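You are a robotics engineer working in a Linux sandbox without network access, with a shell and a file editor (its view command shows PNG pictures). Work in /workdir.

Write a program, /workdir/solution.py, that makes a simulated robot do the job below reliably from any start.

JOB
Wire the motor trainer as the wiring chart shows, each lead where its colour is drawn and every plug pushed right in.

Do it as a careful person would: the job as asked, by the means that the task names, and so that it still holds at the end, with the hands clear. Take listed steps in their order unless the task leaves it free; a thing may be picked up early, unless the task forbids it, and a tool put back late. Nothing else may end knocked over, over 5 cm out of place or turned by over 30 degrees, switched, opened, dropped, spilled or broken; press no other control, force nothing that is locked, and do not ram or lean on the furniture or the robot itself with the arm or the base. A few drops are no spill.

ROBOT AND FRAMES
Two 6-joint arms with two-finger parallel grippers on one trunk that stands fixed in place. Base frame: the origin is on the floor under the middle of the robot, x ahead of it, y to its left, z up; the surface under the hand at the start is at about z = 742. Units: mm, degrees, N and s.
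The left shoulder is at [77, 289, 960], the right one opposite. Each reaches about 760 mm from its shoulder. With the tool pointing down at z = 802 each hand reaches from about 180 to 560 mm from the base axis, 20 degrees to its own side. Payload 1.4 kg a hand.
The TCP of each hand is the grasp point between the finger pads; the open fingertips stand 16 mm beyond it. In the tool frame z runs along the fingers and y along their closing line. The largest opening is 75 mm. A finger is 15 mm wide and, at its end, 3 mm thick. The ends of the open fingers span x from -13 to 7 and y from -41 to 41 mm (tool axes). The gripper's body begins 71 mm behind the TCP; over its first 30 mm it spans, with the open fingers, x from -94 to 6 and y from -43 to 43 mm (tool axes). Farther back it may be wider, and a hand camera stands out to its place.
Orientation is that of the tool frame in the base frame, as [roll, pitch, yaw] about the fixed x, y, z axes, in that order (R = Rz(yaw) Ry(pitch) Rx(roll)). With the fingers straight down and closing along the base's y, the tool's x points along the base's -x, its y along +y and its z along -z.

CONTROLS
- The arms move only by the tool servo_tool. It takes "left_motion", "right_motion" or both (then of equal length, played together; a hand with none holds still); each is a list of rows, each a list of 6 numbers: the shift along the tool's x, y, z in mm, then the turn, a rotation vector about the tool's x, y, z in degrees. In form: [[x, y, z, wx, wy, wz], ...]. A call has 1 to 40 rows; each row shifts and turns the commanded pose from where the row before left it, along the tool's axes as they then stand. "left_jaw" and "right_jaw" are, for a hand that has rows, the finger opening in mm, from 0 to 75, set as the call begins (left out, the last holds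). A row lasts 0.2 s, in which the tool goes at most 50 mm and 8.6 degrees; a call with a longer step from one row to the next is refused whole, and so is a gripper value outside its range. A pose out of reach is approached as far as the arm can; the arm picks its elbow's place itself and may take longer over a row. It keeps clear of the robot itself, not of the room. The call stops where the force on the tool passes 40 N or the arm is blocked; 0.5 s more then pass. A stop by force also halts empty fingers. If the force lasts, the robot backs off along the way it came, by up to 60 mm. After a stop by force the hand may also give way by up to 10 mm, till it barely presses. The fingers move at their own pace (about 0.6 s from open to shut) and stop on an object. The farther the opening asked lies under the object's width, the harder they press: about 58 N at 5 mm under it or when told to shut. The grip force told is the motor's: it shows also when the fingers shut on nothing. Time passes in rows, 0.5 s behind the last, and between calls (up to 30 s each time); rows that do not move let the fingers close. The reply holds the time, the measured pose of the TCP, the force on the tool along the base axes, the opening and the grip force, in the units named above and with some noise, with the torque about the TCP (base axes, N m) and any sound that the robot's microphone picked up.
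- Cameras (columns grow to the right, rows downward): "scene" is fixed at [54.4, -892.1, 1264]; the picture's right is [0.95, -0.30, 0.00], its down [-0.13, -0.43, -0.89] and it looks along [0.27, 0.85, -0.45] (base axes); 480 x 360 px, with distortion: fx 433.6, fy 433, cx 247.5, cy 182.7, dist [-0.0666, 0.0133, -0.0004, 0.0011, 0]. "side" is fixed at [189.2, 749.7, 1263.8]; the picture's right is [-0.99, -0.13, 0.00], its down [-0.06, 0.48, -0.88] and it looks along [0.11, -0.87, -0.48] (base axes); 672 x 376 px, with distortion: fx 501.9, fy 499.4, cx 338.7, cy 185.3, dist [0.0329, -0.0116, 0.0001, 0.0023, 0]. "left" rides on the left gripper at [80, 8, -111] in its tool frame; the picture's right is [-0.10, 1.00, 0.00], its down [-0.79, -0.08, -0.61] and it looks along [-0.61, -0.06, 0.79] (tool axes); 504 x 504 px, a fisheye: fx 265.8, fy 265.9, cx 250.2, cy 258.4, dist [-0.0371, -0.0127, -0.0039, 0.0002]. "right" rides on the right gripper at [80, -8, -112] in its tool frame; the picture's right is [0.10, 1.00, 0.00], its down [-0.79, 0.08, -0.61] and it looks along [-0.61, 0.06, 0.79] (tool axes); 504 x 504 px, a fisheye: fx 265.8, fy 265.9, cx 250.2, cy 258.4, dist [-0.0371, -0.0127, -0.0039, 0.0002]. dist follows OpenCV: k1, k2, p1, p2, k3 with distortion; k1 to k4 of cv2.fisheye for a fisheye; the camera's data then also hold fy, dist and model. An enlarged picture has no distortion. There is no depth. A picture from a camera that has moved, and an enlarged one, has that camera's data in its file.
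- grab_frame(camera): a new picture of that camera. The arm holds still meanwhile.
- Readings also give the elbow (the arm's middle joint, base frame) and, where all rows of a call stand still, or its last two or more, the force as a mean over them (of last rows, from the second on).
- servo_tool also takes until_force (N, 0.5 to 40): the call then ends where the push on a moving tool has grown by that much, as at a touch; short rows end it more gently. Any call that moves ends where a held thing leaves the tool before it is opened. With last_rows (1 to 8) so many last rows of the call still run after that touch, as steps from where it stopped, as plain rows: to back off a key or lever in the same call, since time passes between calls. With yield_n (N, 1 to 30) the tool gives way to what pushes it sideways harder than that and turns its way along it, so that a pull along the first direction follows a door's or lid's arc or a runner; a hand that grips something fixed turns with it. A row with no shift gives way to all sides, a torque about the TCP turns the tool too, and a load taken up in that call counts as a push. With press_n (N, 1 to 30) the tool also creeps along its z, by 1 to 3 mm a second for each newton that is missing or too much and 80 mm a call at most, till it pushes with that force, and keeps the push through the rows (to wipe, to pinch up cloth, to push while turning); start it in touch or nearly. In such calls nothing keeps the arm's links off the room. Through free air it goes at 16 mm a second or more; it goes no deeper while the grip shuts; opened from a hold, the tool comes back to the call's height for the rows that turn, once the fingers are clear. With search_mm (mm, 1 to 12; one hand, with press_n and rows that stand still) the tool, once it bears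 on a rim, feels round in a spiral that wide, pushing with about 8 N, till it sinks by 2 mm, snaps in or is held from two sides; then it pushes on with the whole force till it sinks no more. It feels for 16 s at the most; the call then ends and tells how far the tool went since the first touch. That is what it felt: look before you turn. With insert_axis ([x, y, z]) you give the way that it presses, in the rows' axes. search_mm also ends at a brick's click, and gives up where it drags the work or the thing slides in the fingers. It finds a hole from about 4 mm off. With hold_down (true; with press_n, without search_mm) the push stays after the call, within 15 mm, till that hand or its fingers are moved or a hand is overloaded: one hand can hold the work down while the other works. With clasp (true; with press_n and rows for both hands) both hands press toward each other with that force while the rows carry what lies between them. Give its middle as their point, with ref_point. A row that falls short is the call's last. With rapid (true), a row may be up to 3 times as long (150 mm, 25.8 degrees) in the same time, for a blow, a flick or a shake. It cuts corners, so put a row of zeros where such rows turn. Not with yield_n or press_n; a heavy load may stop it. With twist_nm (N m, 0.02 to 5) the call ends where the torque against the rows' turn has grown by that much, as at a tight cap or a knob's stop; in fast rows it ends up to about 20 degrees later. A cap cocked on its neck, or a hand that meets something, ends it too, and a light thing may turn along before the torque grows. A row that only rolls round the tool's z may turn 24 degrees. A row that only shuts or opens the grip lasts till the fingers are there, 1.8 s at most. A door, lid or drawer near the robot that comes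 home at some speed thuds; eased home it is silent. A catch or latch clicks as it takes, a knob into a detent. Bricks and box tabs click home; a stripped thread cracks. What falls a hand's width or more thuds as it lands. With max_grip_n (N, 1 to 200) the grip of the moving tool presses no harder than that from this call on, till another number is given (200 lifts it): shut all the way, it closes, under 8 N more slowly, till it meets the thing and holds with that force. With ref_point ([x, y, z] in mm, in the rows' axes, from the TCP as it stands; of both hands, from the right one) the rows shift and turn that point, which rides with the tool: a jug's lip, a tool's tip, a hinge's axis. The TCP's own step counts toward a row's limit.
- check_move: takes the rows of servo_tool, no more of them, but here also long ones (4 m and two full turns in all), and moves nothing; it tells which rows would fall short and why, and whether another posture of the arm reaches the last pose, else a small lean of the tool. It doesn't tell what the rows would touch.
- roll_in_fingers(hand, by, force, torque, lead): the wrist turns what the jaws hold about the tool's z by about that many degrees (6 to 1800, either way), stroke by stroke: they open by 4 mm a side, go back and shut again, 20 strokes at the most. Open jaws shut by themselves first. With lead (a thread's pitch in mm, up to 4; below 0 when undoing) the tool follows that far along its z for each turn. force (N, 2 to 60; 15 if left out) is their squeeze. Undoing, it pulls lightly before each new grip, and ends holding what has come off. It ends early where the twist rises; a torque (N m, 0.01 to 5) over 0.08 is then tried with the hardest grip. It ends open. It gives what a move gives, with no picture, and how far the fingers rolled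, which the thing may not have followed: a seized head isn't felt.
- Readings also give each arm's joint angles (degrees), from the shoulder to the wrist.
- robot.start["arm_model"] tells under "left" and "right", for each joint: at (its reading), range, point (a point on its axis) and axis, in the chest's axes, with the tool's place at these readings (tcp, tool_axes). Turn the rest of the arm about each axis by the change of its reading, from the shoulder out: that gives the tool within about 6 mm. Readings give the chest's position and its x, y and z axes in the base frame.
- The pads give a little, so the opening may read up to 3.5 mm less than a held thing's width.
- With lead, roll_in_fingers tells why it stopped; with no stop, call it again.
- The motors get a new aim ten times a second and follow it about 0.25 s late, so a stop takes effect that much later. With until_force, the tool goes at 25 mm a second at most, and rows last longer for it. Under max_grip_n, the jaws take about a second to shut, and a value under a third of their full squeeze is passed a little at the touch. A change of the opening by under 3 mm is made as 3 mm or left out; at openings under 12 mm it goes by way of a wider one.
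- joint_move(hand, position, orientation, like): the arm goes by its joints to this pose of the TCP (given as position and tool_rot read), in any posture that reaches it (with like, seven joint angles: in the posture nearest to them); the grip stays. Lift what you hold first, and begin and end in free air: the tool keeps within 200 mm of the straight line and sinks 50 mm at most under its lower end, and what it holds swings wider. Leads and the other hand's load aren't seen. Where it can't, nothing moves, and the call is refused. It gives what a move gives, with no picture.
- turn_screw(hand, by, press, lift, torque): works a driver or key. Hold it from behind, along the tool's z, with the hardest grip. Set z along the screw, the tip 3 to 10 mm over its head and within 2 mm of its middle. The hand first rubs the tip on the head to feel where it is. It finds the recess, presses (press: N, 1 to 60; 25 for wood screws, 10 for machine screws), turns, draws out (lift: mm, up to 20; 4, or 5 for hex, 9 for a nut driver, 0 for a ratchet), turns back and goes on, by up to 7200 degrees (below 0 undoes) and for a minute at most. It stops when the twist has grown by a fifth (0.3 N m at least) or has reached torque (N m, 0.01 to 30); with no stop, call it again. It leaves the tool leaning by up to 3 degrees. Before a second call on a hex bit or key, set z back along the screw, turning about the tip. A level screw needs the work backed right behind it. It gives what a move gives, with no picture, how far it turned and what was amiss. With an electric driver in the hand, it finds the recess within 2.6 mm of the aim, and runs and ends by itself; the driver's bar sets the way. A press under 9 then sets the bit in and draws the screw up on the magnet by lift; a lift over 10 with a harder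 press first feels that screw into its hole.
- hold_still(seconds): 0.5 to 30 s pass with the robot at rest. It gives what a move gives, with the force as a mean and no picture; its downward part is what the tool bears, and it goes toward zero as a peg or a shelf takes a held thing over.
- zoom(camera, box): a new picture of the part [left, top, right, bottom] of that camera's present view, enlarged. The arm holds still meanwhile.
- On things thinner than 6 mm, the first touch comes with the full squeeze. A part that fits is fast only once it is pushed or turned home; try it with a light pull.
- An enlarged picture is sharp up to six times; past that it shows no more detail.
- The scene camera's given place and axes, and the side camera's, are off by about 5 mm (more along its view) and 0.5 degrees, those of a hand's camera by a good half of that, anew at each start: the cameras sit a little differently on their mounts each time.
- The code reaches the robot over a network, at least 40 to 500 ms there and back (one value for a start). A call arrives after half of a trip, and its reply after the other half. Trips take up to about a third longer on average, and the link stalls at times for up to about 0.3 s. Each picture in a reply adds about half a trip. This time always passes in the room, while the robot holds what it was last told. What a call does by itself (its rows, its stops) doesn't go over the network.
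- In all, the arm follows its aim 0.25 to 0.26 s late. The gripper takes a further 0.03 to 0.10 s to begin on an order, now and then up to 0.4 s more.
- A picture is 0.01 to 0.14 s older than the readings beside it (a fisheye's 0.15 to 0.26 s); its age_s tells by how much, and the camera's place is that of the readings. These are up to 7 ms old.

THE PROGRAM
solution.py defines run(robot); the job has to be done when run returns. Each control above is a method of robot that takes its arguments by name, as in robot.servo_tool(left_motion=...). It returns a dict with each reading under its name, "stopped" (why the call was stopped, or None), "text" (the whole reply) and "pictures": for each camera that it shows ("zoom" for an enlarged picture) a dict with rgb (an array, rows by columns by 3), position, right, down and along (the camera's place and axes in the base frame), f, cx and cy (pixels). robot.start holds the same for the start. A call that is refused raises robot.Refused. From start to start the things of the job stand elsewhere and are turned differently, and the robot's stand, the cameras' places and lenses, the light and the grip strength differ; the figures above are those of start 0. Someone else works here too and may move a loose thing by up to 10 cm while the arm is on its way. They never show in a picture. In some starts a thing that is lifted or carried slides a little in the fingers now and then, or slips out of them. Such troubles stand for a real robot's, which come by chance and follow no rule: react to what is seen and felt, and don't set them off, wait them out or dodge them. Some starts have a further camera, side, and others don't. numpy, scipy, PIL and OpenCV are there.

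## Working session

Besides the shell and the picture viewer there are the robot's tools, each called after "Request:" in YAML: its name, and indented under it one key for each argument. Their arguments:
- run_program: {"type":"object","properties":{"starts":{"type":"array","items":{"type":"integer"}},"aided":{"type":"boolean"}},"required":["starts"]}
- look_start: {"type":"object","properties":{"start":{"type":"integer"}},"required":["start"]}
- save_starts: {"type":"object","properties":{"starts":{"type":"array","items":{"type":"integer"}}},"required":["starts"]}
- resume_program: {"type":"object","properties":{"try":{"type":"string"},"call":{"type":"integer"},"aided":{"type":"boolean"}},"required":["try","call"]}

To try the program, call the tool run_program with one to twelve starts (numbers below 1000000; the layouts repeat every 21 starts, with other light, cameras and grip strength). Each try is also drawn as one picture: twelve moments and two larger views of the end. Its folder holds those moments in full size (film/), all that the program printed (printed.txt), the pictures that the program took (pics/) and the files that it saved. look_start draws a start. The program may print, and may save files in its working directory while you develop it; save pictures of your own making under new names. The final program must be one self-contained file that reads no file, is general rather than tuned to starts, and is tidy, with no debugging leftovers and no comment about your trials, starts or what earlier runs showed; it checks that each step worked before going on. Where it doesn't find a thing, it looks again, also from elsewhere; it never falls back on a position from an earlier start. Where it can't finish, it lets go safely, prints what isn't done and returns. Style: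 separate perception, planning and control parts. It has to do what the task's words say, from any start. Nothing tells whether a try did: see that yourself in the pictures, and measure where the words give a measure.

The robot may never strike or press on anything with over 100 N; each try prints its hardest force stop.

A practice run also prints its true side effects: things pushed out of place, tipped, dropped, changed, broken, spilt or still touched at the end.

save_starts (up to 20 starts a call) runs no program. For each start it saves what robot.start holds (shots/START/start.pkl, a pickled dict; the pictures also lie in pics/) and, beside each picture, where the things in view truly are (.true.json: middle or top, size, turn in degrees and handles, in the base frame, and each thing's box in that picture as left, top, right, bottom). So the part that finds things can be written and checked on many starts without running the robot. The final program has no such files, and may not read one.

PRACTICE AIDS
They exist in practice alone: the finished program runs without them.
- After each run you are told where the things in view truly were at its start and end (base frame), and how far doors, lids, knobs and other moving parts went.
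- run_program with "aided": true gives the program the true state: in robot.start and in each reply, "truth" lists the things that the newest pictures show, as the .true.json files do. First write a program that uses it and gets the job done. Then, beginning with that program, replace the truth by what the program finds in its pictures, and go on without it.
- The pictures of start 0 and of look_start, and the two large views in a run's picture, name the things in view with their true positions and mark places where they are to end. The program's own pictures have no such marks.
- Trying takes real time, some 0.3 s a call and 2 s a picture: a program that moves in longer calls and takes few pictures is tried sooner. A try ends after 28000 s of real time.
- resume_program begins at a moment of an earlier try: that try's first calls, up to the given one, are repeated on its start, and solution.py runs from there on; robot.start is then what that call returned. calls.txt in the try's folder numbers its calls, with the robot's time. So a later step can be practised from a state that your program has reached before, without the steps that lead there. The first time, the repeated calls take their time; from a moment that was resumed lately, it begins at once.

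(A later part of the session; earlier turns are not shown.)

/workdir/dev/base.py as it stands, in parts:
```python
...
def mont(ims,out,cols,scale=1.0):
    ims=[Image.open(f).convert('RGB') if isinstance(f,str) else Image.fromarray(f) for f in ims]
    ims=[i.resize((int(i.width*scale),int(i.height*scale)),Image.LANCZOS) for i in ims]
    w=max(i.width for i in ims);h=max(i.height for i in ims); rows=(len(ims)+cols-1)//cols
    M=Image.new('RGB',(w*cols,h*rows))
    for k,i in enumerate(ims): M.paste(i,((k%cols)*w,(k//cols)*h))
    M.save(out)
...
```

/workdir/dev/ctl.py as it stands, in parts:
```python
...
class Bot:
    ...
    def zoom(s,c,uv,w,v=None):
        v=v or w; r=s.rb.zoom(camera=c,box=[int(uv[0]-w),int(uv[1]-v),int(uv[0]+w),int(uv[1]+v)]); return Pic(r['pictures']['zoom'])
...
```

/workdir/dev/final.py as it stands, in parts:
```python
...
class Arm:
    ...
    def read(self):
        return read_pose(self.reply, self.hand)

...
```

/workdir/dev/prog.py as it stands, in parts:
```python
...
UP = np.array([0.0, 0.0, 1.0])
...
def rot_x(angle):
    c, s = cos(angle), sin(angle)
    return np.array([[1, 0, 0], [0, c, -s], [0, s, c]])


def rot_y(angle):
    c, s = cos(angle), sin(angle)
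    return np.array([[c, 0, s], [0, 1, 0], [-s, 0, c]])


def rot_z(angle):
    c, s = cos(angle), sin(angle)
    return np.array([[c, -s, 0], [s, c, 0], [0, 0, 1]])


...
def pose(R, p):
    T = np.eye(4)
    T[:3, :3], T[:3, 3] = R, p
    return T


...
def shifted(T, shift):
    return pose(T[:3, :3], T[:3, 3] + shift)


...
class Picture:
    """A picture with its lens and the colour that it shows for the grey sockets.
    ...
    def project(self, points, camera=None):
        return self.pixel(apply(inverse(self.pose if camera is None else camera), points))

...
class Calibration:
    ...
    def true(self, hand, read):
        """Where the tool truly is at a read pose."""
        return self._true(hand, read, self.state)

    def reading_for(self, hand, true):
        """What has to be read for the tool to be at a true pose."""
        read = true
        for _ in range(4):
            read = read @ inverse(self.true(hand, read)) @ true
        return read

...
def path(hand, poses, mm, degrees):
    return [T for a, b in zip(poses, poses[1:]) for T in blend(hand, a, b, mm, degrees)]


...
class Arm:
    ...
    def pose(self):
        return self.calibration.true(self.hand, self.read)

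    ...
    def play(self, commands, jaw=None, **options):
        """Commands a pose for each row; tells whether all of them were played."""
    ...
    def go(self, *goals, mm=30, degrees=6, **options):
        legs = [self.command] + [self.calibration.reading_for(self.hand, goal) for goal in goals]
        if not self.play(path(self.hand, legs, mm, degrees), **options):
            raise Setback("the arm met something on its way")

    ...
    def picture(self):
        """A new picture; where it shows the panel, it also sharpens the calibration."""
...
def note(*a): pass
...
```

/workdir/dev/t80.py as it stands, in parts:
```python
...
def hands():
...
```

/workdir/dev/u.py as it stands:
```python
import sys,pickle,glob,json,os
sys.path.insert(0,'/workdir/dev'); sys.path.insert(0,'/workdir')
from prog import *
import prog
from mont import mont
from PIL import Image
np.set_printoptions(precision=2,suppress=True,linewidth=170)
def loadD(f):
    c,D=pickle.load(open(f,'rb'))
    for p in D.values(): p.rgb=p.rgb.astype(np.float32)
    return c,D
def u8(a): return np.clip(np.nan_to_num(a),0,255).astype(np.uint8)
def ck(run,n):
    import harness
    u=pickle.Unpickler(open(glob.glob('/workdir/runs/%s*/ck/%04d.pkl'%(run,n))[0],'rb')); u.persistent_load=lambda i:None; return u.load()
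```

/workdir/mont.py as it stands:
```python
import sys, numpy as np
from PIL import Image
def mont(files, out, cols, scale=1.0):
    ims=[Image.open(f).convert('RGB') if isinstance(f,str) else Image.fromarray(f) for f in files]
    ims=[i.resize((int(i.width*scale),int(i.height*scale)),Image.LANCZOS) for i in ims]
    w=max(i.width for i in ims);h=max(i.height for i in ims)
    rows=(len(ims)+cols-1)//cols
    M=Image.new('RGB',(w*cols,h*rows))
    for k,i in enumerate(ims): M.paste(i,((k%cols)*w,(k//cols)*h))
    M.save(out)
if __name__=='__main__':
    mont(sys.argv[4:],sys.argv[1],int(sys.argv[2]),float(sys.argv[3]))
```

```bash
cd /workdir && sed -n '/    def above/,/    def slack/p' src/h_room.py; ls runs/041_start163/pics | head -12; cat > solution.py <<'E'
import sys; sys.path.insert(0,'/workdir/dev')
import harness, prog, numpy as np
from prog import *
def then(job,R):
    h=job.hands['left']; h.views=[0]*9
    def shots():
        for cam in R.start['pictures'] if False else ('scene','side'):
            try:
                p=Picture(R.grab_frame(camera=cam)['pictures'][cam]); x,y=p.project(h.pose[:3,3]+[0,0,10])
                R.zoom(camera=cam,box=[int(x-50),int(y-50),int(x+50),int(y+50)])
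            except Exception as e: prog.note('no',cam,e)
        h.picture()
    prog.note(h.pose, h.gap); shots()
    for k in range(4):
        ok=h.play(path('left',[h.command,shifted(h.command,30*UP)],10,6),until_force=12)
        prog.note(k,ok,h.pose[:3,3],h.force)
        if not ok: break
    shots()
def run(robot): harness.go(robot,resume='/workdir/runs/041_start163/ck/0299.pkl',then=then)
E
```

```text
    def above(self, hand, T, height, jaw):
        """A pose over another at a height, drawn toward open space where it has to be."""
        lifted = shifted(T, UP * max(0.0, height - T[2, 3]))
        open_space = np.array([330.0, 0.6 * lifted[1, 3], lifted[2, 3]])
        options = [eased(hand, shifted(lifted, unit(open_space - lifted[:3, 3]) * d)) for d in range(0, 141, 20)]
        return max(options, key=lambda T: min(self.clearance(hand, T, jaw), 25,
                                              joint_margin(joints_for(hand, T)) + 20))

    def route(self, hand, start, goal, jaw, height):
        """Poses that lead from start to goal, crossing at a height, or one for each end, or over it."""
        wanted = min(12.0, self.clearance(hand, start, jaw), self.clearance(hand, goal, jaw)) - 3
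        routes = []
        for higher in (0, 40, 90):
            first, last = np.broadcast_to(height, 2) + higher
            poses = [self.above(hand, start, first, jaw), self.above(hand, goal, last, jaw), goal]
            middle = hand_pose(np.array([340.0, (start[1, 3] + goal[1, 3]) / 2, max(first, last) + 20]), 0, 15)
            for way in (poses, [poses[0], middle, *poses[1:]]):
                routes.append((self.slack(hand, [start, *way], jaw), way))
                if routes[-1][0] > min(wanted, 7):
                    return way
        slack, way = max(routes, key=lambda route: route[0])
        note("  tight route", slack, wanted)  #dev
        return way if slack > min(wanted, 0) else None


def parking_pose(hand):
    return hand_pose(np.array([270.0, 420.0 * HANDS[hand], 1000.0]), 0)


def viewpoint(calibration, hand, target, facing, steepness, distance):
    """The pose from which the hand's camera sees a target clear of the fingers."""
    ahead = 12
    point = calibration.mount[hand][:3, 3] + distance * np.array([-sin(ahead), 0, cos(ahead)])
    return hand_pose(target, facing, steepness - ahead, 0, point)
000_left.json
000_left.png
000_right.json
000_right.png
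000_scene.json
000_scene.png
000_side.json
000_side.png
005_left.json
005_left.png
007_left.json
007_left.png
```

Request:
resume_program:
  try: "041_start163"
  call: 299

```text
start 163: the program ran to its end; ended at 516 s after 12 calls; force stops 0; side effects: mt black lead a is still touched; mt red lead is still touched; mt black lead is still touched; picture: runs/042_start163/film.png
truly, at the start (base frame, mm): red patch lead middle [311.0, 296.0, 745.0]; red plug middle [321.0, 199.0, 748.0], turned 19.0 degrees; red plug middle [361.0, 212.0, 748.0], turned 19.0 degrees; black patch lead middle [447.0, 301.0, 745.0]; black plug middle [407.0, 213.0, 748.0], turned -11.0 degrees; black plug middle [448.0, 204.0, 748.0], turned 164.0 degrees; yellow patch lead middle [539.0, 285.0, 745.0]; yellow plug middle [502.0, 196.0, 748.0], turned -9.0 degrees; yellow plug middle [543.0, 189.0, 748.0], turned -8.0 degrees; green patch lead middle [307.0, -348.0, 745.0]; green plug middle [290.0, -253.0, 748.0], turned 177.0 degrees; green plug middle [332.0, -254.0, 748.0], turned -1.0 degrees; blue patch lead middle [398.0, -366.0, 745.0]; blue plug middle [380.0, -270.0, 748.0], turned -2.0 degrees; blue plug middle [422.0, -272.0, 748.0], turned 177.0 degrees; orange patch lead middle [519.0, -360.0, 745.0]
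truly, at the end (base frame, mm): red patch lead middle [494.0, 22.0, 823.0]; red plug middle [497.0, 88.0, 803.0], turned 20.0 degrees; red plug middle [501.0, -8.0, 803.0], turned -20.0 degrees; black patch lead middle [459.0, -10.0, 853.0]; black plug middle [457.0, -4.0, 804.0], turned 117.0 degrees; black plug middle [493.0, 48.0, 803.0], turned 2.0 degrees; yellow patch lead middle [539.0, 285.0, 745.0]; yellow plug middle [502.0, 196.0, 748.0], turned -9.0 degrees; yellow plug middle [543.0, 189.0, 748.0], turned -8.0 degrees; green patch lead middle [307.0, -348.0, 745.0]; green plug middle [290.0, -253.0, 748.0], turned 177.0 degrees; green plug middle [332.0, -254.0, 748.0], turned -1.0 degrees; blue patch lead middle [398.0, -366.0, 745.0]; blue plug middle [380.0, -270.0, 748.0], turned -2.0 degrees; blue plug middle [422.0, -272.0, 748.0], turned 177.0 degrees; orange patch lead middle [519.0, -360.0, 745.0]
```

```bash
cd /workdir && cut -c1-200 runs/042_start163/log.txt; ls runs/042_start163/pics/*.png | tail -10; cd dev; python3 -c "
from u import *
F=sorted(glob.glob('/workdir/runs/042_start163/pics/*.png'))
F=[f for f in F if 'zoom' in f or ('left' in f and '000_' not in f)]
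mont([cv2.resize(np.array(Image.open(f).convert('RGB')),(600,600),interpolation=cv2.INTER_CUBIC) for f in F[-6:]],'/workdir/v/a.png',3)"
```

```text
 299 [[  0.1   1.   -0.1 461. ]
 [  1.   -0.1  -0.2   0.9]
 [ -0.2  -0.   -1.  832.2]
 [  0.    0.    0.    1. ]] 21.3
 304   track 468 424 292 337 9
 304   fix left [ 0.5 -1.1 -2.1  0.2  0.1  0. ] [0.7 0.7 0.7 0.2 0.2 0.2]
 304      chi 12.87 [454.9 -22.9  -4.1]
 304   grey 19 [194.1 189.4 189.2]
 305 0 True [461.2  -0.5 836.5] [ -4.7   3.6 -16.2]
 306 STOP left stopped in row 2 (left hand): the force on the tool changed by as much as was asked; the commanded pose now lies on the row's line, as far along as the tool got [ 5.5 -4.8 -3.3]
 306 1 False [462.7  -1.2 831. ] [ 5.5 -4.8 -3.3]
 311   track 467 414 294 327 8
 311   fix left [-0.3 -0.3 -0.5 -0.   0.1  0.1] [0.7 0.7 0.7 0.2 0.2 0.2]
 311      chi 1.39 [454.9 -23.   -4.1]
 311   grey 19 [179.1 175.7 174.1]
 311 END real 25 cpu 1
runs/042_start163/pics/342_scene.png
runs/042_start163/pics/343_zoom.png
runs/042_start163/pics/344_side.png
runs/042_start163/pics/345_zoom.png
runs/042_start163/pics/346_left.png
runs/042_start163/pics/349_scene.png
runs/042_start163/pics/350_zoom.png
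runs/042_start163/pics/351_side.png
runs/042_start163/pics/352_zoom.png
runs/042_start163/pics/353_left.png
```

View /workdir/v/a.png

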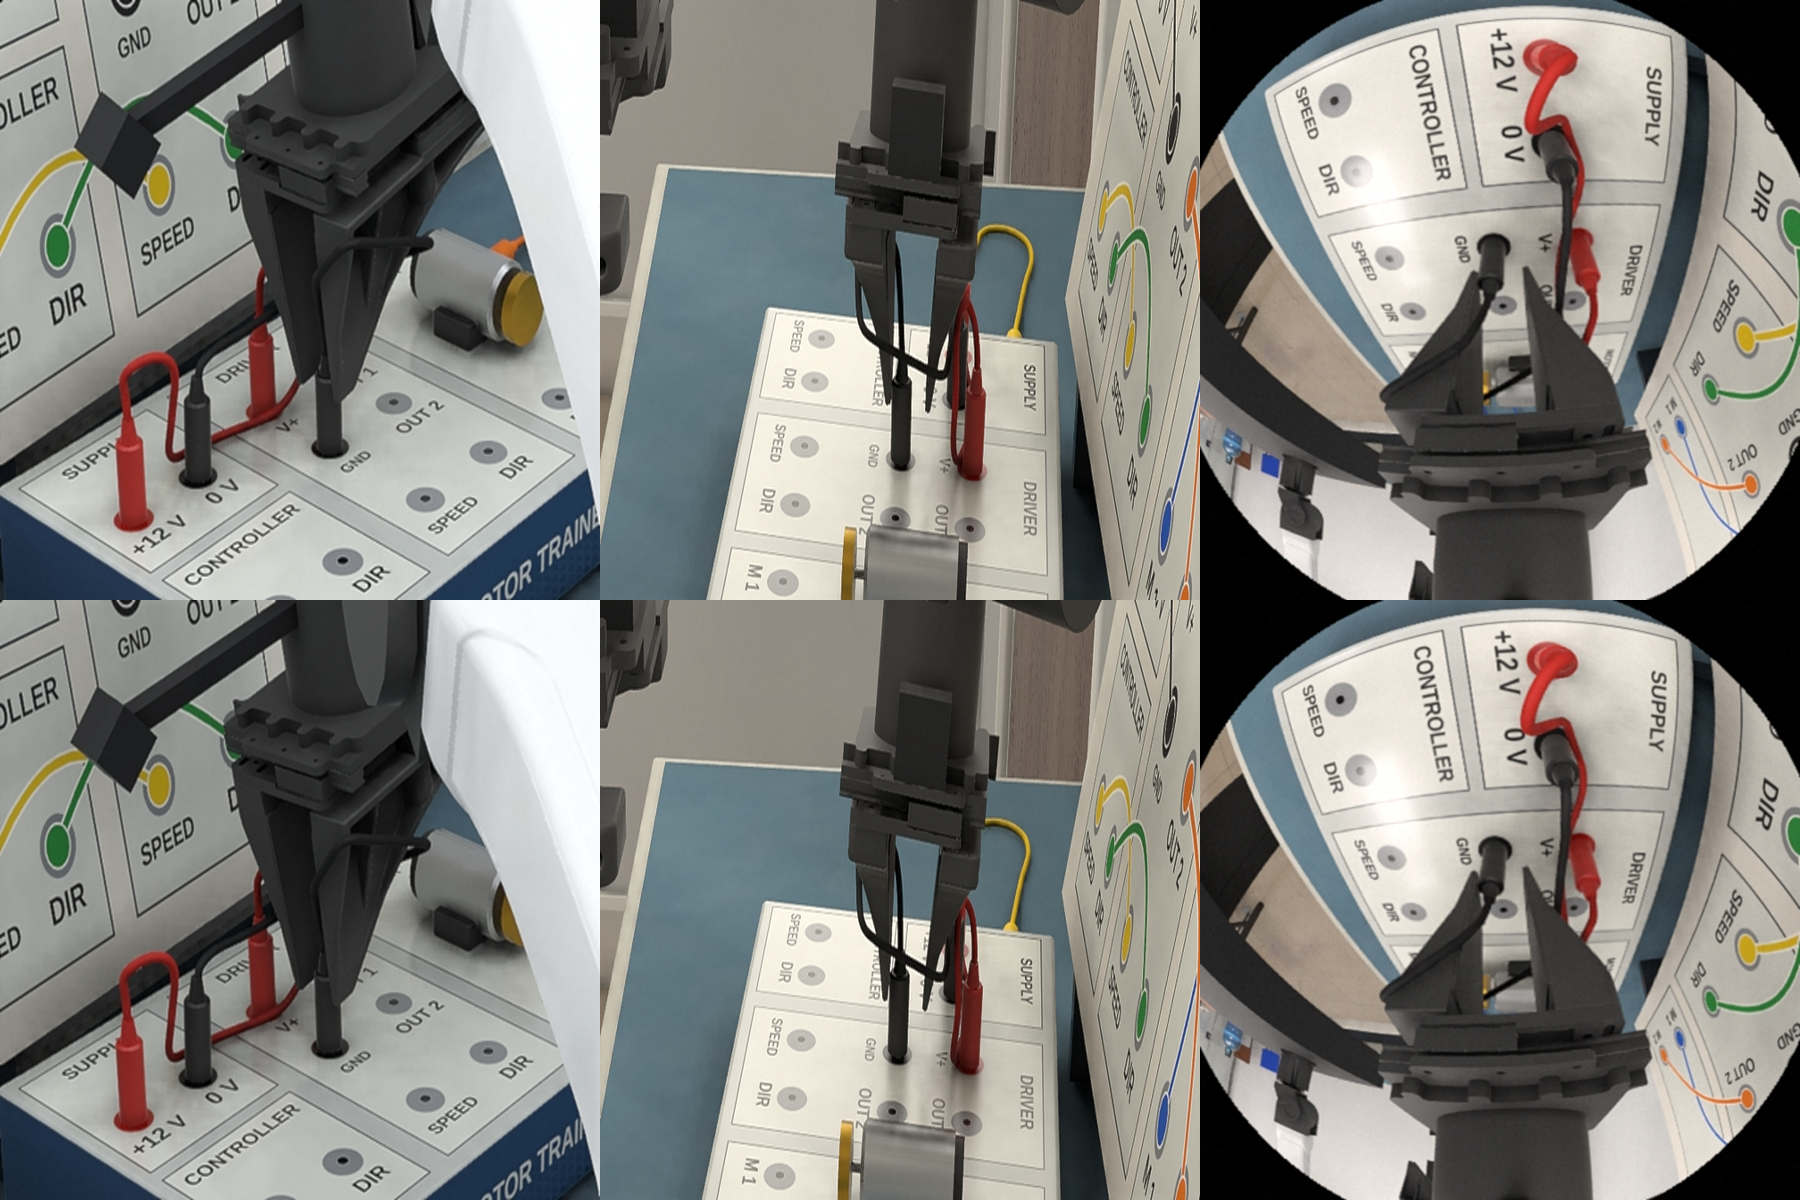

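```bash
cd /workdir && cat > solution.py <<'E'
import sys; sys.path.insert(0,'/workdir/dev')
import harness, prog, numpy as np
from prog import *
def then(job,R):
    h=job.hands['left']; h.views=[0]*9
    def shots():
        for cam in ('scene','side'):
            p=Picture(R.grab_frame(camera=cam)['pictures'][cam]); x,y=p.project(h.pose[:3,3]+[0,0,10])
            R.zoom(camera=cam,box=[int(x-50),int(y-50),int(x+50),int(y+50)])
    base=shifted(h.pose,-8*UP); prog.note(h.pose[:3,3],h.calibration.true('left',h.command)[:3,3])
    for name,R_,jaw in (('jaw',np.eye(3),55),('ry+',rot_y(25),26),('ry-',rot_y(-25),26),('rx+',rot_x(20),26),('rx-',rot_x(-20),26),('rz+',rot_z(45),26),('rz-',rot_z(-45),26)):
        T=base@pose(R_,[0,0,0])
        h.play(path('left',[h.command,h.calibration.reading_for('left',base),h.calibration.reading_for('left',T)],10,5),jaw=jaw)
        G=shifted(T,45*UP)
        ok=h.play(path('left',[h.command,h.calibration.reading_for('left',G)],10,5))
        lag=G[2,3]-h.pose[2,3]; prog.note(name,ok,lag,h.force,h.gap); shots()
        if lag<12: break
def run(robot): harness.go(robot,resume='/workdir/runs/041_start163/ck/0299.pkl',then=then)
E
cat > zs <<'E'
#!/bin/bash
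# zs RUN N COLS SIZE : last N zoom pictures
cd /workdir/dev; python3 -c "
from u import *
F=sorted(glob.glob('/workdir/runs/$1*/pics/*zoom.png'),key=lambda f:int(os.path.basename(f).split('_')[0]))
mont([cv2.resize(np.array(Image.open(f).convert('RGB')),($4,$4),interpolation=cv2.INTER_AREA) for f in F[-$2:]],'/workdir/v/a.png',$3)"
E
chmod +x zs
```

```text
(no output)
```

Request:
resume_program:
  try: "041_start163"
  call: 299

```text
start 163: the program ran to its end; ended at 552 s after 42 calls; force stops 0; side effects: mt red lead is still touched; mt black lead is still touched; picture: runs/043_start163/film.png
truly, at the start (base frame, mm): red patch lead middle [311.0, 296.0, 745.0]; red plug middle [321.0, 199.0, 748.0], turned 19.0 degrees; red plug middle [361.0, 212.0, 748.0], turned 19.0 degrees; black patch lead middle [447.0, 301.0, 745.0]; black plug middle [407.0, 213.0, 748.0], turned -11.0 degrees; black plug middle [448.0, 204.0, 748.0], turned 164.0 degrees; yellow patch lead middle [539.0, 285.0, 745.0]; yellow plug middle [502.0, 196.0, 748.0], turned -9.0 degrees; yellow plug middle [543.0, 189.0, 748.0], turned -8.0 degrees; green patch lead middle [307.0, -348.0, 745.0]; green plug middle [290.0, -253.0, 748.0], turned 177.0 degrees; green plug middle [332.0, -254.0, 748.0], turned -1.0 degrees; blue patch lead middle [398.0, -366.0, 745.0]; blue plug middle [380.0, -270.0, 748.0], turned -2.0 degrees; blue plug middle [422.0, -272.0, 748.0], turned 177.0 degrees; orange patch lead middle [519.0, -360.0, 745.0]
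truly, at the end (base frame, mm): red patch lead middle [498.0, 27.0, 825.0]; red plug middle [497.0, 88.0, 803.0], turned 20.0 degrees; red plug middle [501.0, -8.0, 803.0], turned -21.0 degrees; black patch lead middle [468.0, -12.0, 856.0]; black plug middle [456.0, -5.0, 804.0], turned 102.0 degrees; black plug middle [494.0, 49.0, 803.0], turned 9.0 degrees; yellow patch lead middle [539.0, 285.0, 745.0]; yellow plug middle [502.0, 196.0, 748.0], turned -9.0 degrees; yellow plug middle [543.0, 189.0, 748.0], turned -8.0 degrees; green patch lead middle [307.0, -348.0, 745.0]; green plug middle [290.0, -253.0, 748.0], turned 177.0 degrees; green plug middle [332.0, -254.0, 748.0], turned -1.0 degrees; blue patch lead middle [398.0, -366.0, 745.0]; blue plug middle [380.0, -270.0, 748.0], turned -2.0 degrees; blue plug middle [422.0, -272.0, 748.0], turned 177.0 degrees; orange patch lead middle [519.0, -360.0, 745.0]
```

```bash
cd /workdir && cut -c1-200 runs/043_start163/log.txt; ./zs 043 14 6 310
```

```text
 299 [461.    0.9 832.2] [457.6   1.1 863.1]
 301 jaw True 36.85 [ -5.1   3.9 -12.6] 28.9
 307 ry+ True 41.52 [ 2.7 -1.6 -5.9] 25.8
 313 ry- True 33.02 [ -1.1  -1.2 -11.3] 25.8
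 319 rx+ True 42.12 [ 4.3 -4.  -6. ] 25.8
 325 rx- True 36.84 [  2.4   1.1 -13.4] 26.0
 331 rz+ True 43.11 [ -3.    3.2 -15.6] 24.5
 337 rz- True 33.3 [ 2.1 -1.1 -8.9] 26.2
 341 END real 143 cpu 1
```

View /workdir/v/a.png

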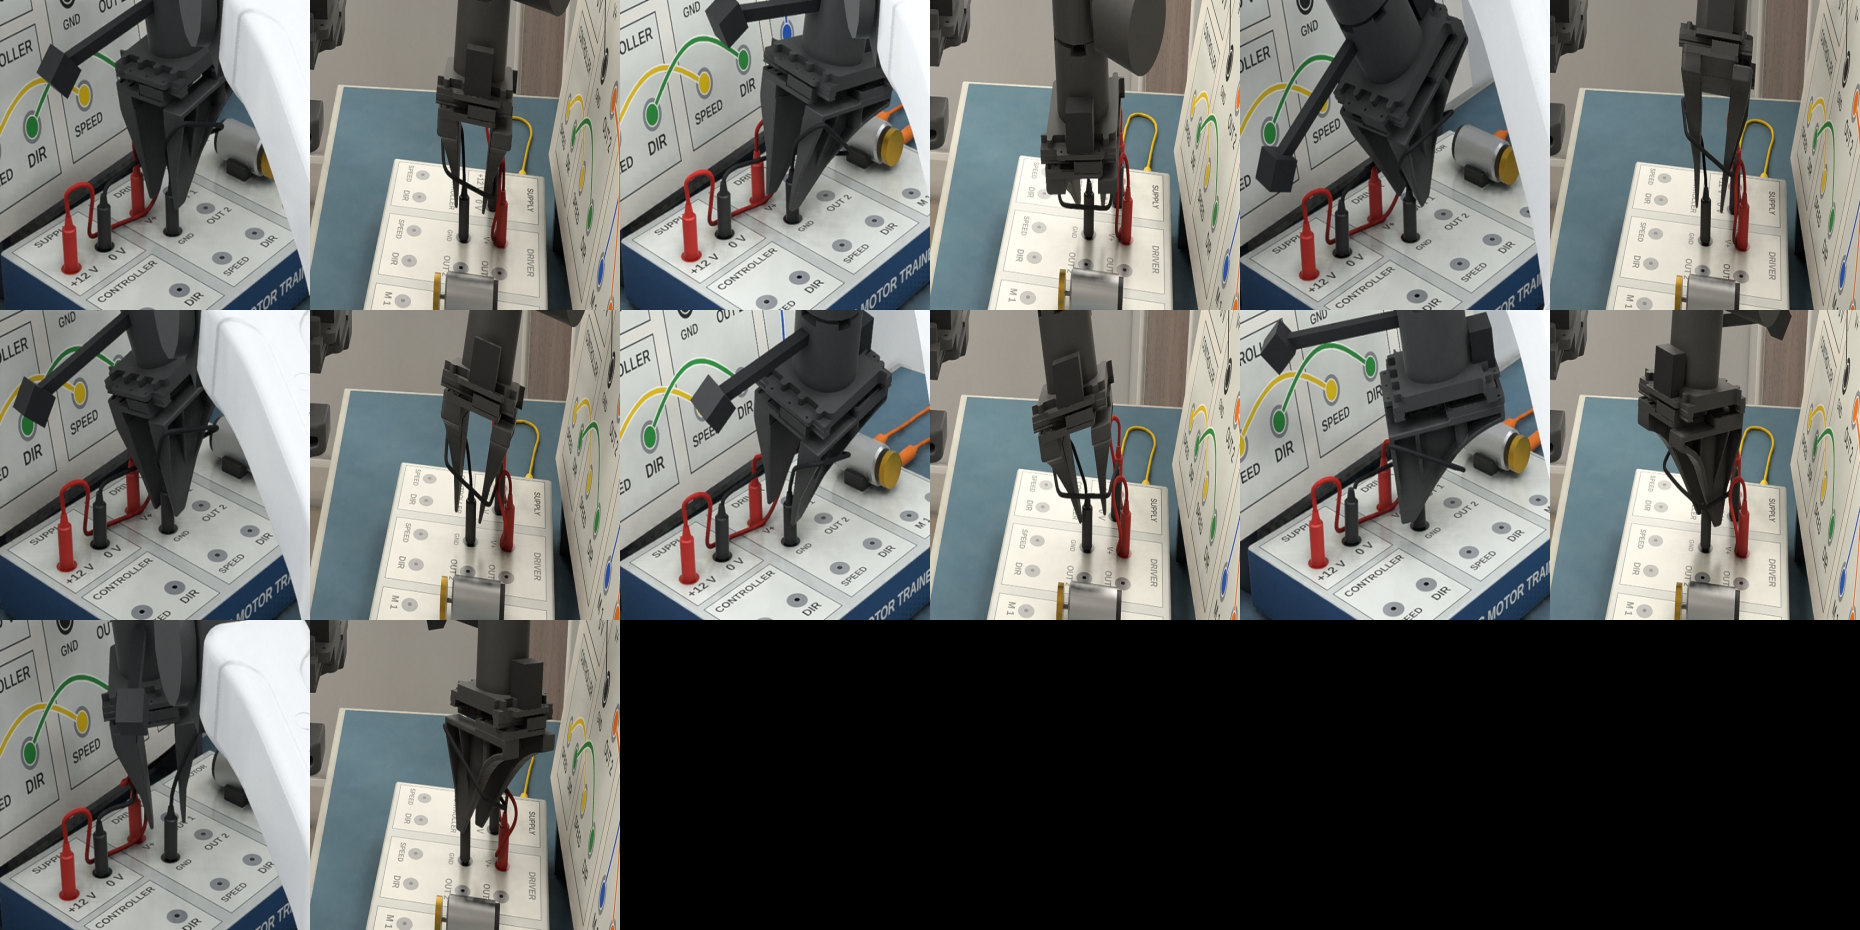

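```bash
cd /workdir && python3 - <<'E'
s=open('solution.py').read()
a=s.index("(('jaw'"); b=s.index(":\n        T=base")
s=s[:a]+"(('jaw',np.eye(3),13),('rz-',rot_z(-90),13),('rz+',rot_z(90),13))"+s[b:]
s=s.replace("base=shifted(h.pose,-8*UP)","base=shifted(h.pose,-3*UP)")
s=s.replace("        G=shifted(T,45*UP)","        shots(); G=shifted(T,45*UP)")
open('solution.py','w').write(s)
E
```

```text
(no output)
```

Request:
resume_program:
  try: "041_start163"
  call: 299

```text
start 163: the program ran to its end; ended at 537 s after 30 calls; force stops 0; side effects: mt black lead is still touched; picture: runs/044_start163/film.png
truly, at the start (base frame, mm): red patch lead middle [311.0, 296.0, 745.0]; red plug middle [321.0, 199.0, 748.0], turned 19.0 degrees; red plug middle [361.0, 212.0, 748.0], turned 19.0 degrees; black patch lead middle [447.0, 301.0, 745.0]; black plug middle [407.0, 213.0, 748.0], turned -11.0 degrees; black plug middle [448.0, 204.0, 748.0], turned 164.0 degrees; yellow patch lead middle [539.0, 285.0, 745.0]; yellow plug middle [502.0, 196.0, 748.0], turned -9.0 degrees; yellow plug middle [543.0, 189.0, 748.0], turned -8.0 degrees; green patch lead middle [307.0, -348.0, 745.0]; green plug middle [290.0, -253.0, 748.0], turned 177.0 degrees; green plug middle [332.0, -254.0, 748.0], turned -1.0 degrees; blue patch lead middle [398.0, -366.0, 745.0]; blue plug middle [380.0, -270.0, 748.0], turned -2.0 degrees; blue plug middle [422.0, -272.0, 748.0], turned 177.0 degrees; orange patch lead middle [519.0, -360.0, 745.0]
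truly, at the end (base frame, mm): red patch lead middle [496.0, 29.0, 825.0]; red plug middle [497.0, 88.0, 803.0], turned 20.0 degrees; red plug middle [501.0, -8.0, 803.0], turned -20.0 degrees; black patch lead middle [449.0, 15.0, 860.0]; black plug middle [457.0, -4.0, 804.0], turned 166.0 degrees; black plug middle [494.0, 48.0, 803.0], turned 2.0 degrees; yellow patch lead middle [539.0, 285.0, 745.0]; yellow plug middle [502.0, 196.0, 748.0], turned -9.0 degrees; yellow plug middle [543.0, 189.0, 748.0], turned -8.0 degrees; green patch lead middle [307.0, -348.0, 745.0]; green plug middle [290.0, -253.0, 748.0], turned 177.0 degrees; green plug middle [332.0, -254.0, 748.0], turned -1.0 degrees; blue patch lead middle [398.0, -366.0, 745.0]; blue plug middle [380.0, -270.0, 748.0], turned -2.0 degrees; blue plug middle [422.0, -272.0, 748.0], turned 177.0 degrees; orange patch lead middle [519.0, -360.0, 745.0]
```

```bash
cd /workdir && cut -c1-200 runs/044_start163/log.txt; ./zs 044 12 4 400
```

```text
 299 [461.    0.9 832.2] [457.6   1.1 863.1]
 305 jaw True 41.59 [ -4.1   2.4 -13.5] 12.0
 315 rz- True 42.5 [ -0.4  -2.2 -10.9] 13.1
 325 rz+ True 9.94 [ 5.3 -3.6 -0.9] 11.2
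 329 END real 91 cpu 1
```

View /workdir/v/a.png

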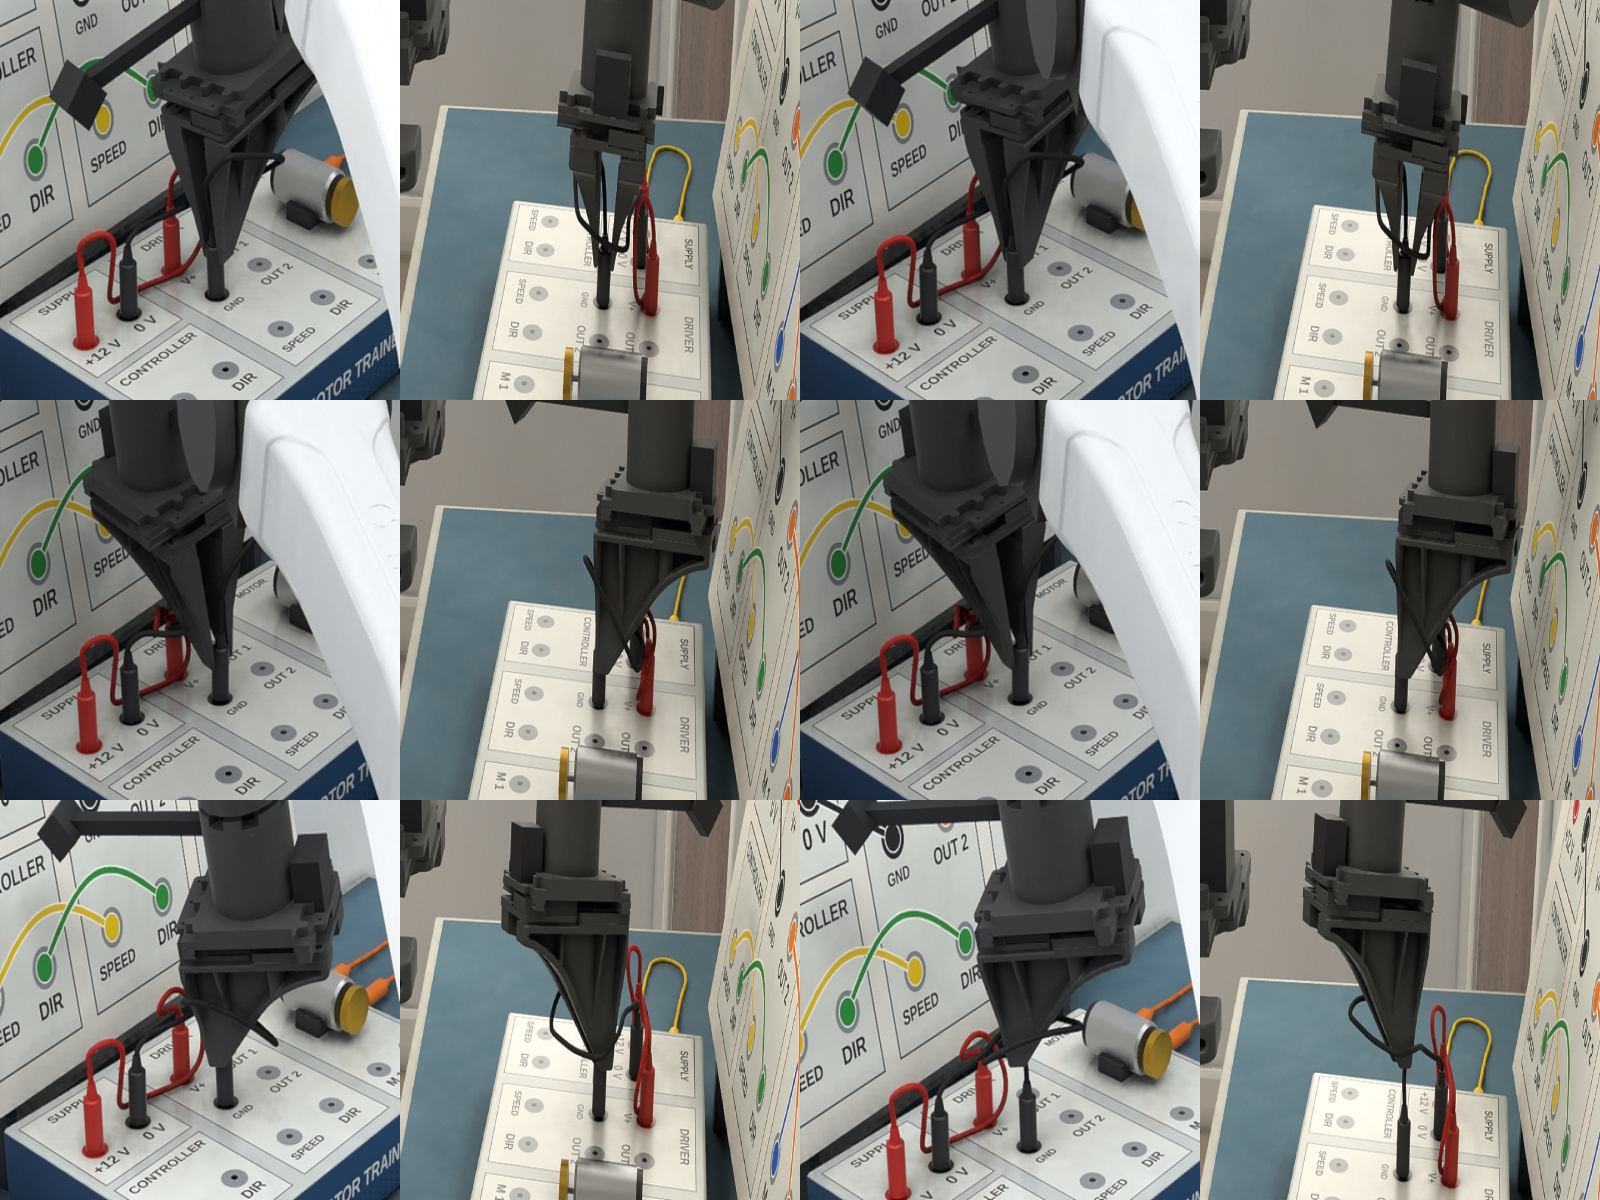

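```bash
cd /workdir && ./hp 4 470 041_start166:638 041_start166:650 041_start166:651 041_start166:654; grep -c "pop" runs/03[6-9]*/log.txt runs/04[01]*/log.txt | grep -v ":0"; for r in $(grep -l "HEARD pop" runs/03[6-9]*/log.txt runs/04[01]*/log.txt); do grep -B3 "HEARD pop" $r | grep -E "SEATED|pop|STOP|==" | cut -c1-60 | tr '\n' '|' | cut -c1-330; echo $r; done
```

```text
runs/036_start127/log.txt:4
runs/036_start131/log.txt:4
runs/036_start134/log.txt:2
runs/036_start137/log.txt:2
runs/036_start138/log.txt:4
runs/036_start139/log.txt:2
runs/037_start136/log.txt:2
runs/038_start147/log.txt:2
runs/038_start148/log.txt:6
runs/038_start149/log.txt:4
runs/038_start150/log.txt:2
runs/038_start151/log.txt:2
runs/038_start153/log.txt:14
runs/038_start154/log.txt:3
runs/038_start155/log.txt:4
runs/038_start156/log.txt:2
runs/038_start157/log.txt:4
runs/038_start158/log.txt:4
runs/041_start160/log.txt:4
runs/041_start161/log.txt:2
runs/041_start162/log.txt:4
runs/041_start163/log.txt:3
runs/041_start164/log.txt:8
runs/041_start165/log.txt:2
runs/041_start166/log.txt:1
runs/041_start167/log.txt:6
runs/041_start174/log.txt:2
 108 HEARD pop| 298 HEARD pop|
runs/036_start127/log.txt
 452 HEARD pop| 557 HEARD pop|
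runs/036_start131/log.txt
 362 HEARD pop|
runs/036_start134/log.txt
 146 HEARD pop|
runs/036_start137/log.txt
 399 HEARD pop| 574 HEARD pop|
runs/036_start138/log.txt
 543 HEARD pop|
runs/036_start139/log.txt
 200 HEARD pop|
runs/037_start136/log.txt
 375 HEARD pop|
runs/038_start147/log.txt
  89 HEARD pop| 344 HEARD pop| 703 HEARD pop|
runs/038_start148/log.txt
 609 HEARD pop| 669 HEARD pop| 762 HEARD pop|
runs/038_start149/log.txt
 515 HEARD pop|
runs/038_start150/log.txt
 181 HEARD pop|
runs/038_start151/log.txt
 231 HEARD pop| 511 HEARD pop| 581 HEARD pop| 678 HEARD pop| 749 HEARD pop| 868 HEARD pop|1023 HEARD pop|
runs/038_start153/log.txt
  92 HEARD pop| 341 HEARD pop|
runs/038_start154/log.txt
 319 HEARD pop| 457 HEARD pop|
runs/038_start155/log.txt
 591 HEARD pop|
runs/038_start156/log.txt
 215 HEARD pop| 570 HEARD pop|
runs/038_start157/log.txt
 439 HEARD pop| 813 HEARD pop|
runs/038_start158/log.txt
 245 HEARD pop| 516 HEARD pop|
runs/041_start160/log.txt
 476 HEARD pop|
runs/041_start161/log.txt
 527 HEARD pop| 657 HEARD pop|
runs/041_start162/log.txt
 304 STOP left stopped in row 5 (left hand): the arm was blo| 304 == plug yellow t=519 {0: 'red', 4: 'red', 1: 'black', 6| 305 HEARD pop| 485 HEARD pop|
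runs/041_start163/log.txt
 394 HEARD pop| 518 HEARD pop| 567 HEARD pop| 665 HEARD pop|
runs/041_start164/log.txt
 631 HEARD pop|
runs/041_start165/log.txt
 651   SEATED orange 7 snap True rise 0.05 True []| 651 == review t=1251 {0: 'red', 4: 'red', 1: 'black', 6: 'b| 652 HEARD pop|
runs/041_start166/log.txt
 330 HEARD pop| 444 HEARD pop| 724 HEARD pop|
runs/041_start167/log.txt
 247 HEARD pop|
runs/041_start174/log.txt
```

View /workdir/v/a.png

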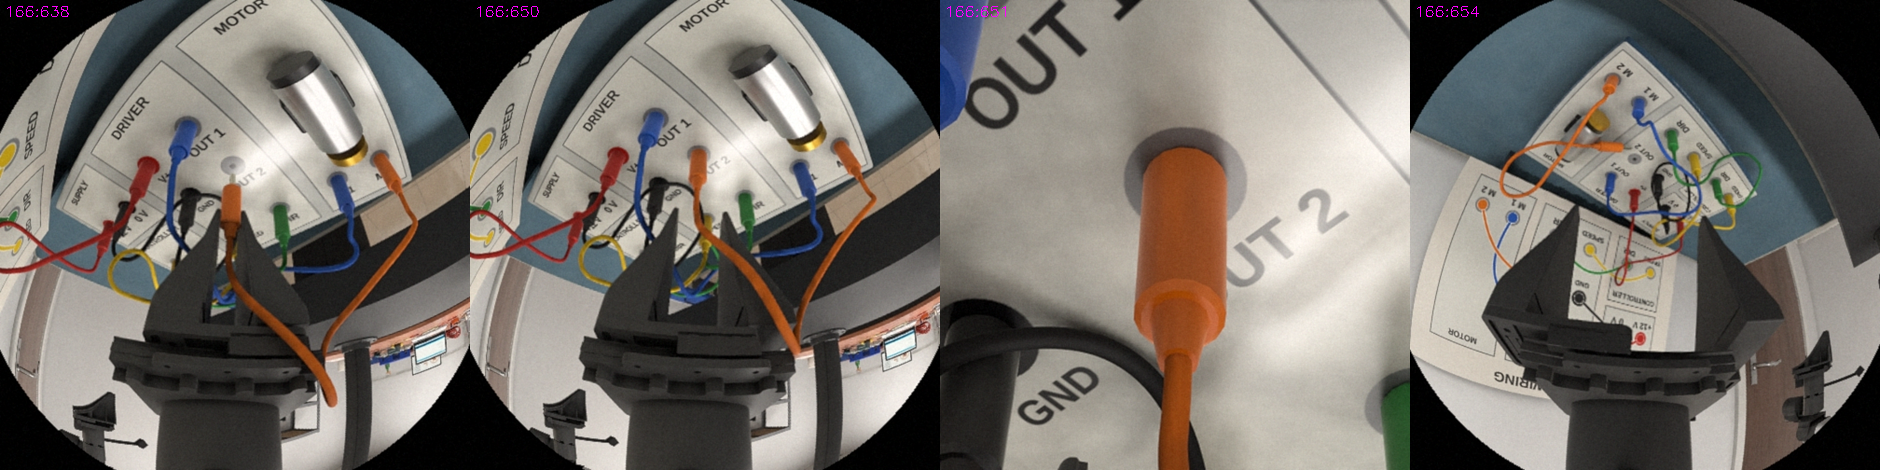

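```bash
cd /workdir/dev && cat > t83.py <<'E'
from u import *
import re
L=[]
for d in sorted(glob.glob('/workdir/runs/041_start*')):
    for l in open(d+'/log.txt'):
        m=re.match(r'\s*(\d+)\s+SEATED',l)
        if m and os.path.exists(d+'/ck/%04d.pkl'%int(m[1])):
            j=ck(os.path.basename(d),int(m[1]))
            h=min(j.hands.values(),key=lambda h:h.pose[2,3])
            v=h.command[:3,3]-h.read[:3,3]; L.append(v[2])
            if v[2]>17: print(d[-3:],m[1],v,h.force,h.gap)
print(len(L),np.percentile(L,[0,10,50,90,95,100]))
E
python3 t83.py; sed -n '/def eased/,/^def /p' ../src/*.py; sed -n '/    def clearance/,/    def on_table/p' ../src/h_room.py | head -50
```

```text
163 299 [-3.2  0.5 30.9] [ -7.3   6.4 -11.8] 21.3
156 [-6.6  1.2  4.2  6.6  7.1 30.9]
def eased(hand, T):
    """A pose at the same place, turned as far as the joints' ranges demand."""
    for _ in range(6):
        T = pose(in_range(hand, T, 8)[:3, :3], T[:3, 3])
    return T


def joint_give(hand, q, point, force, moment=(0, 0, 0)):
    def clearance(self, hand, T, jaw):
        """How far the arm stays from everything; the fingertips may reach down to a surface."""
        _, joints, axes = chain(hand, joints_for(hand, T))
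        finger = FINGER_BALLS + [0, jaw / 2, 0, 0]
        balls = np.vstack([finger, finger * [1, -1, 1, 1], BODY_BALLS])
        points = np.vstack([apply(T, balls[:, :3]), joints[3], joints[4], joints[2:4].mean(0),
                            joints[4] + 65 * HANDS[hand] * axes[4]])
        radii = np.r_[balls[:, 3], 45, 42, 40, 42]
        may_touch = np.where(np.arange(len(points)) < 2 * len(finger), 12.0, 0.0)
        to_shoulder = box_distance(points[:len(balls)] * [1, HANDS[hand], 1], *self.SHOULDER) - balls[:, 3]
        return min((self.distance(points, may_touch) - radii).min(), to_shoulder.min())

    def reaches(self, hand, T, margin=3.0):
        return joint_margin(joints_for(hand, self.calibration.reading_for(hand, T))) > margin

    def slack(self, hand, poses, jaw):
        """The least of clearance and joint margin along a path through poses."""
        return min(min(self.clearance(hand, T, jaw), joint_margin(joints_for(hand, T)) + 8)
                   for T in path(hand, poses, 25, 8))

    def above(self, hand, T, height, jaw):
        """A pose over another at a height, drawn toward open space where it has to be."""
        lifted = shifted(T, UP * max(0.0, height - T[2, 3]))
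        open_space = np.array([330.0, 0.6 * lifted[1, 3], lifted[2, 3]])
        options = [eased(hand, shifted(lifted, unit(open_space - lifted[:3, 3]) * d)) for d in range(0, 141, 20)]
        return max(options, key=lambda T: min(self.clearance(hand, T, jaw), 25,
                                              joint_margin(joints_for(hand, T)) + 20))

    def route(self, hand, start, goal, jaw, height):
        """Poses that lead from start to goal, crossing at a height, or one for each end, or over it."""
        wanted = min(12.0, self.clearance(hand, start, jaw), self.clearance(hand, goal, jaw)) - 3
        routes = []
        for higher in (0, 40, 90):
            first, last = np.broadcast_to(height, 2) + higher
            poses = [self.above(hand, start, first, jaw), self.above(hand, goal, last, jaw), goal]
            middle = hand_pose(np.array([340.0, (start[1, 3] + goal[1, 3]) / 2, max(first, last) + 20]), 0, 15)
            for way in (poses, [poses[0], middle, *poses[1:]]):
                routes.append((self.slack(hand, [start, *way], jaw), way))
                if routes[-1][0] > min(wanted, 7):
                    return way
        slack, way = max(routes, key=lambda route: route[0])
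        note("  tight route", slack, wanted)  #dev
        return way if slack > min(wanted, 0) else None


def parking_pose(hand):
    return hand_pose(np.array([270.0, 420.0 * HANDS[hand], 1000.0]), 0)


def viewpoint(calibration, hand, target, facing, steepness, distance):
```

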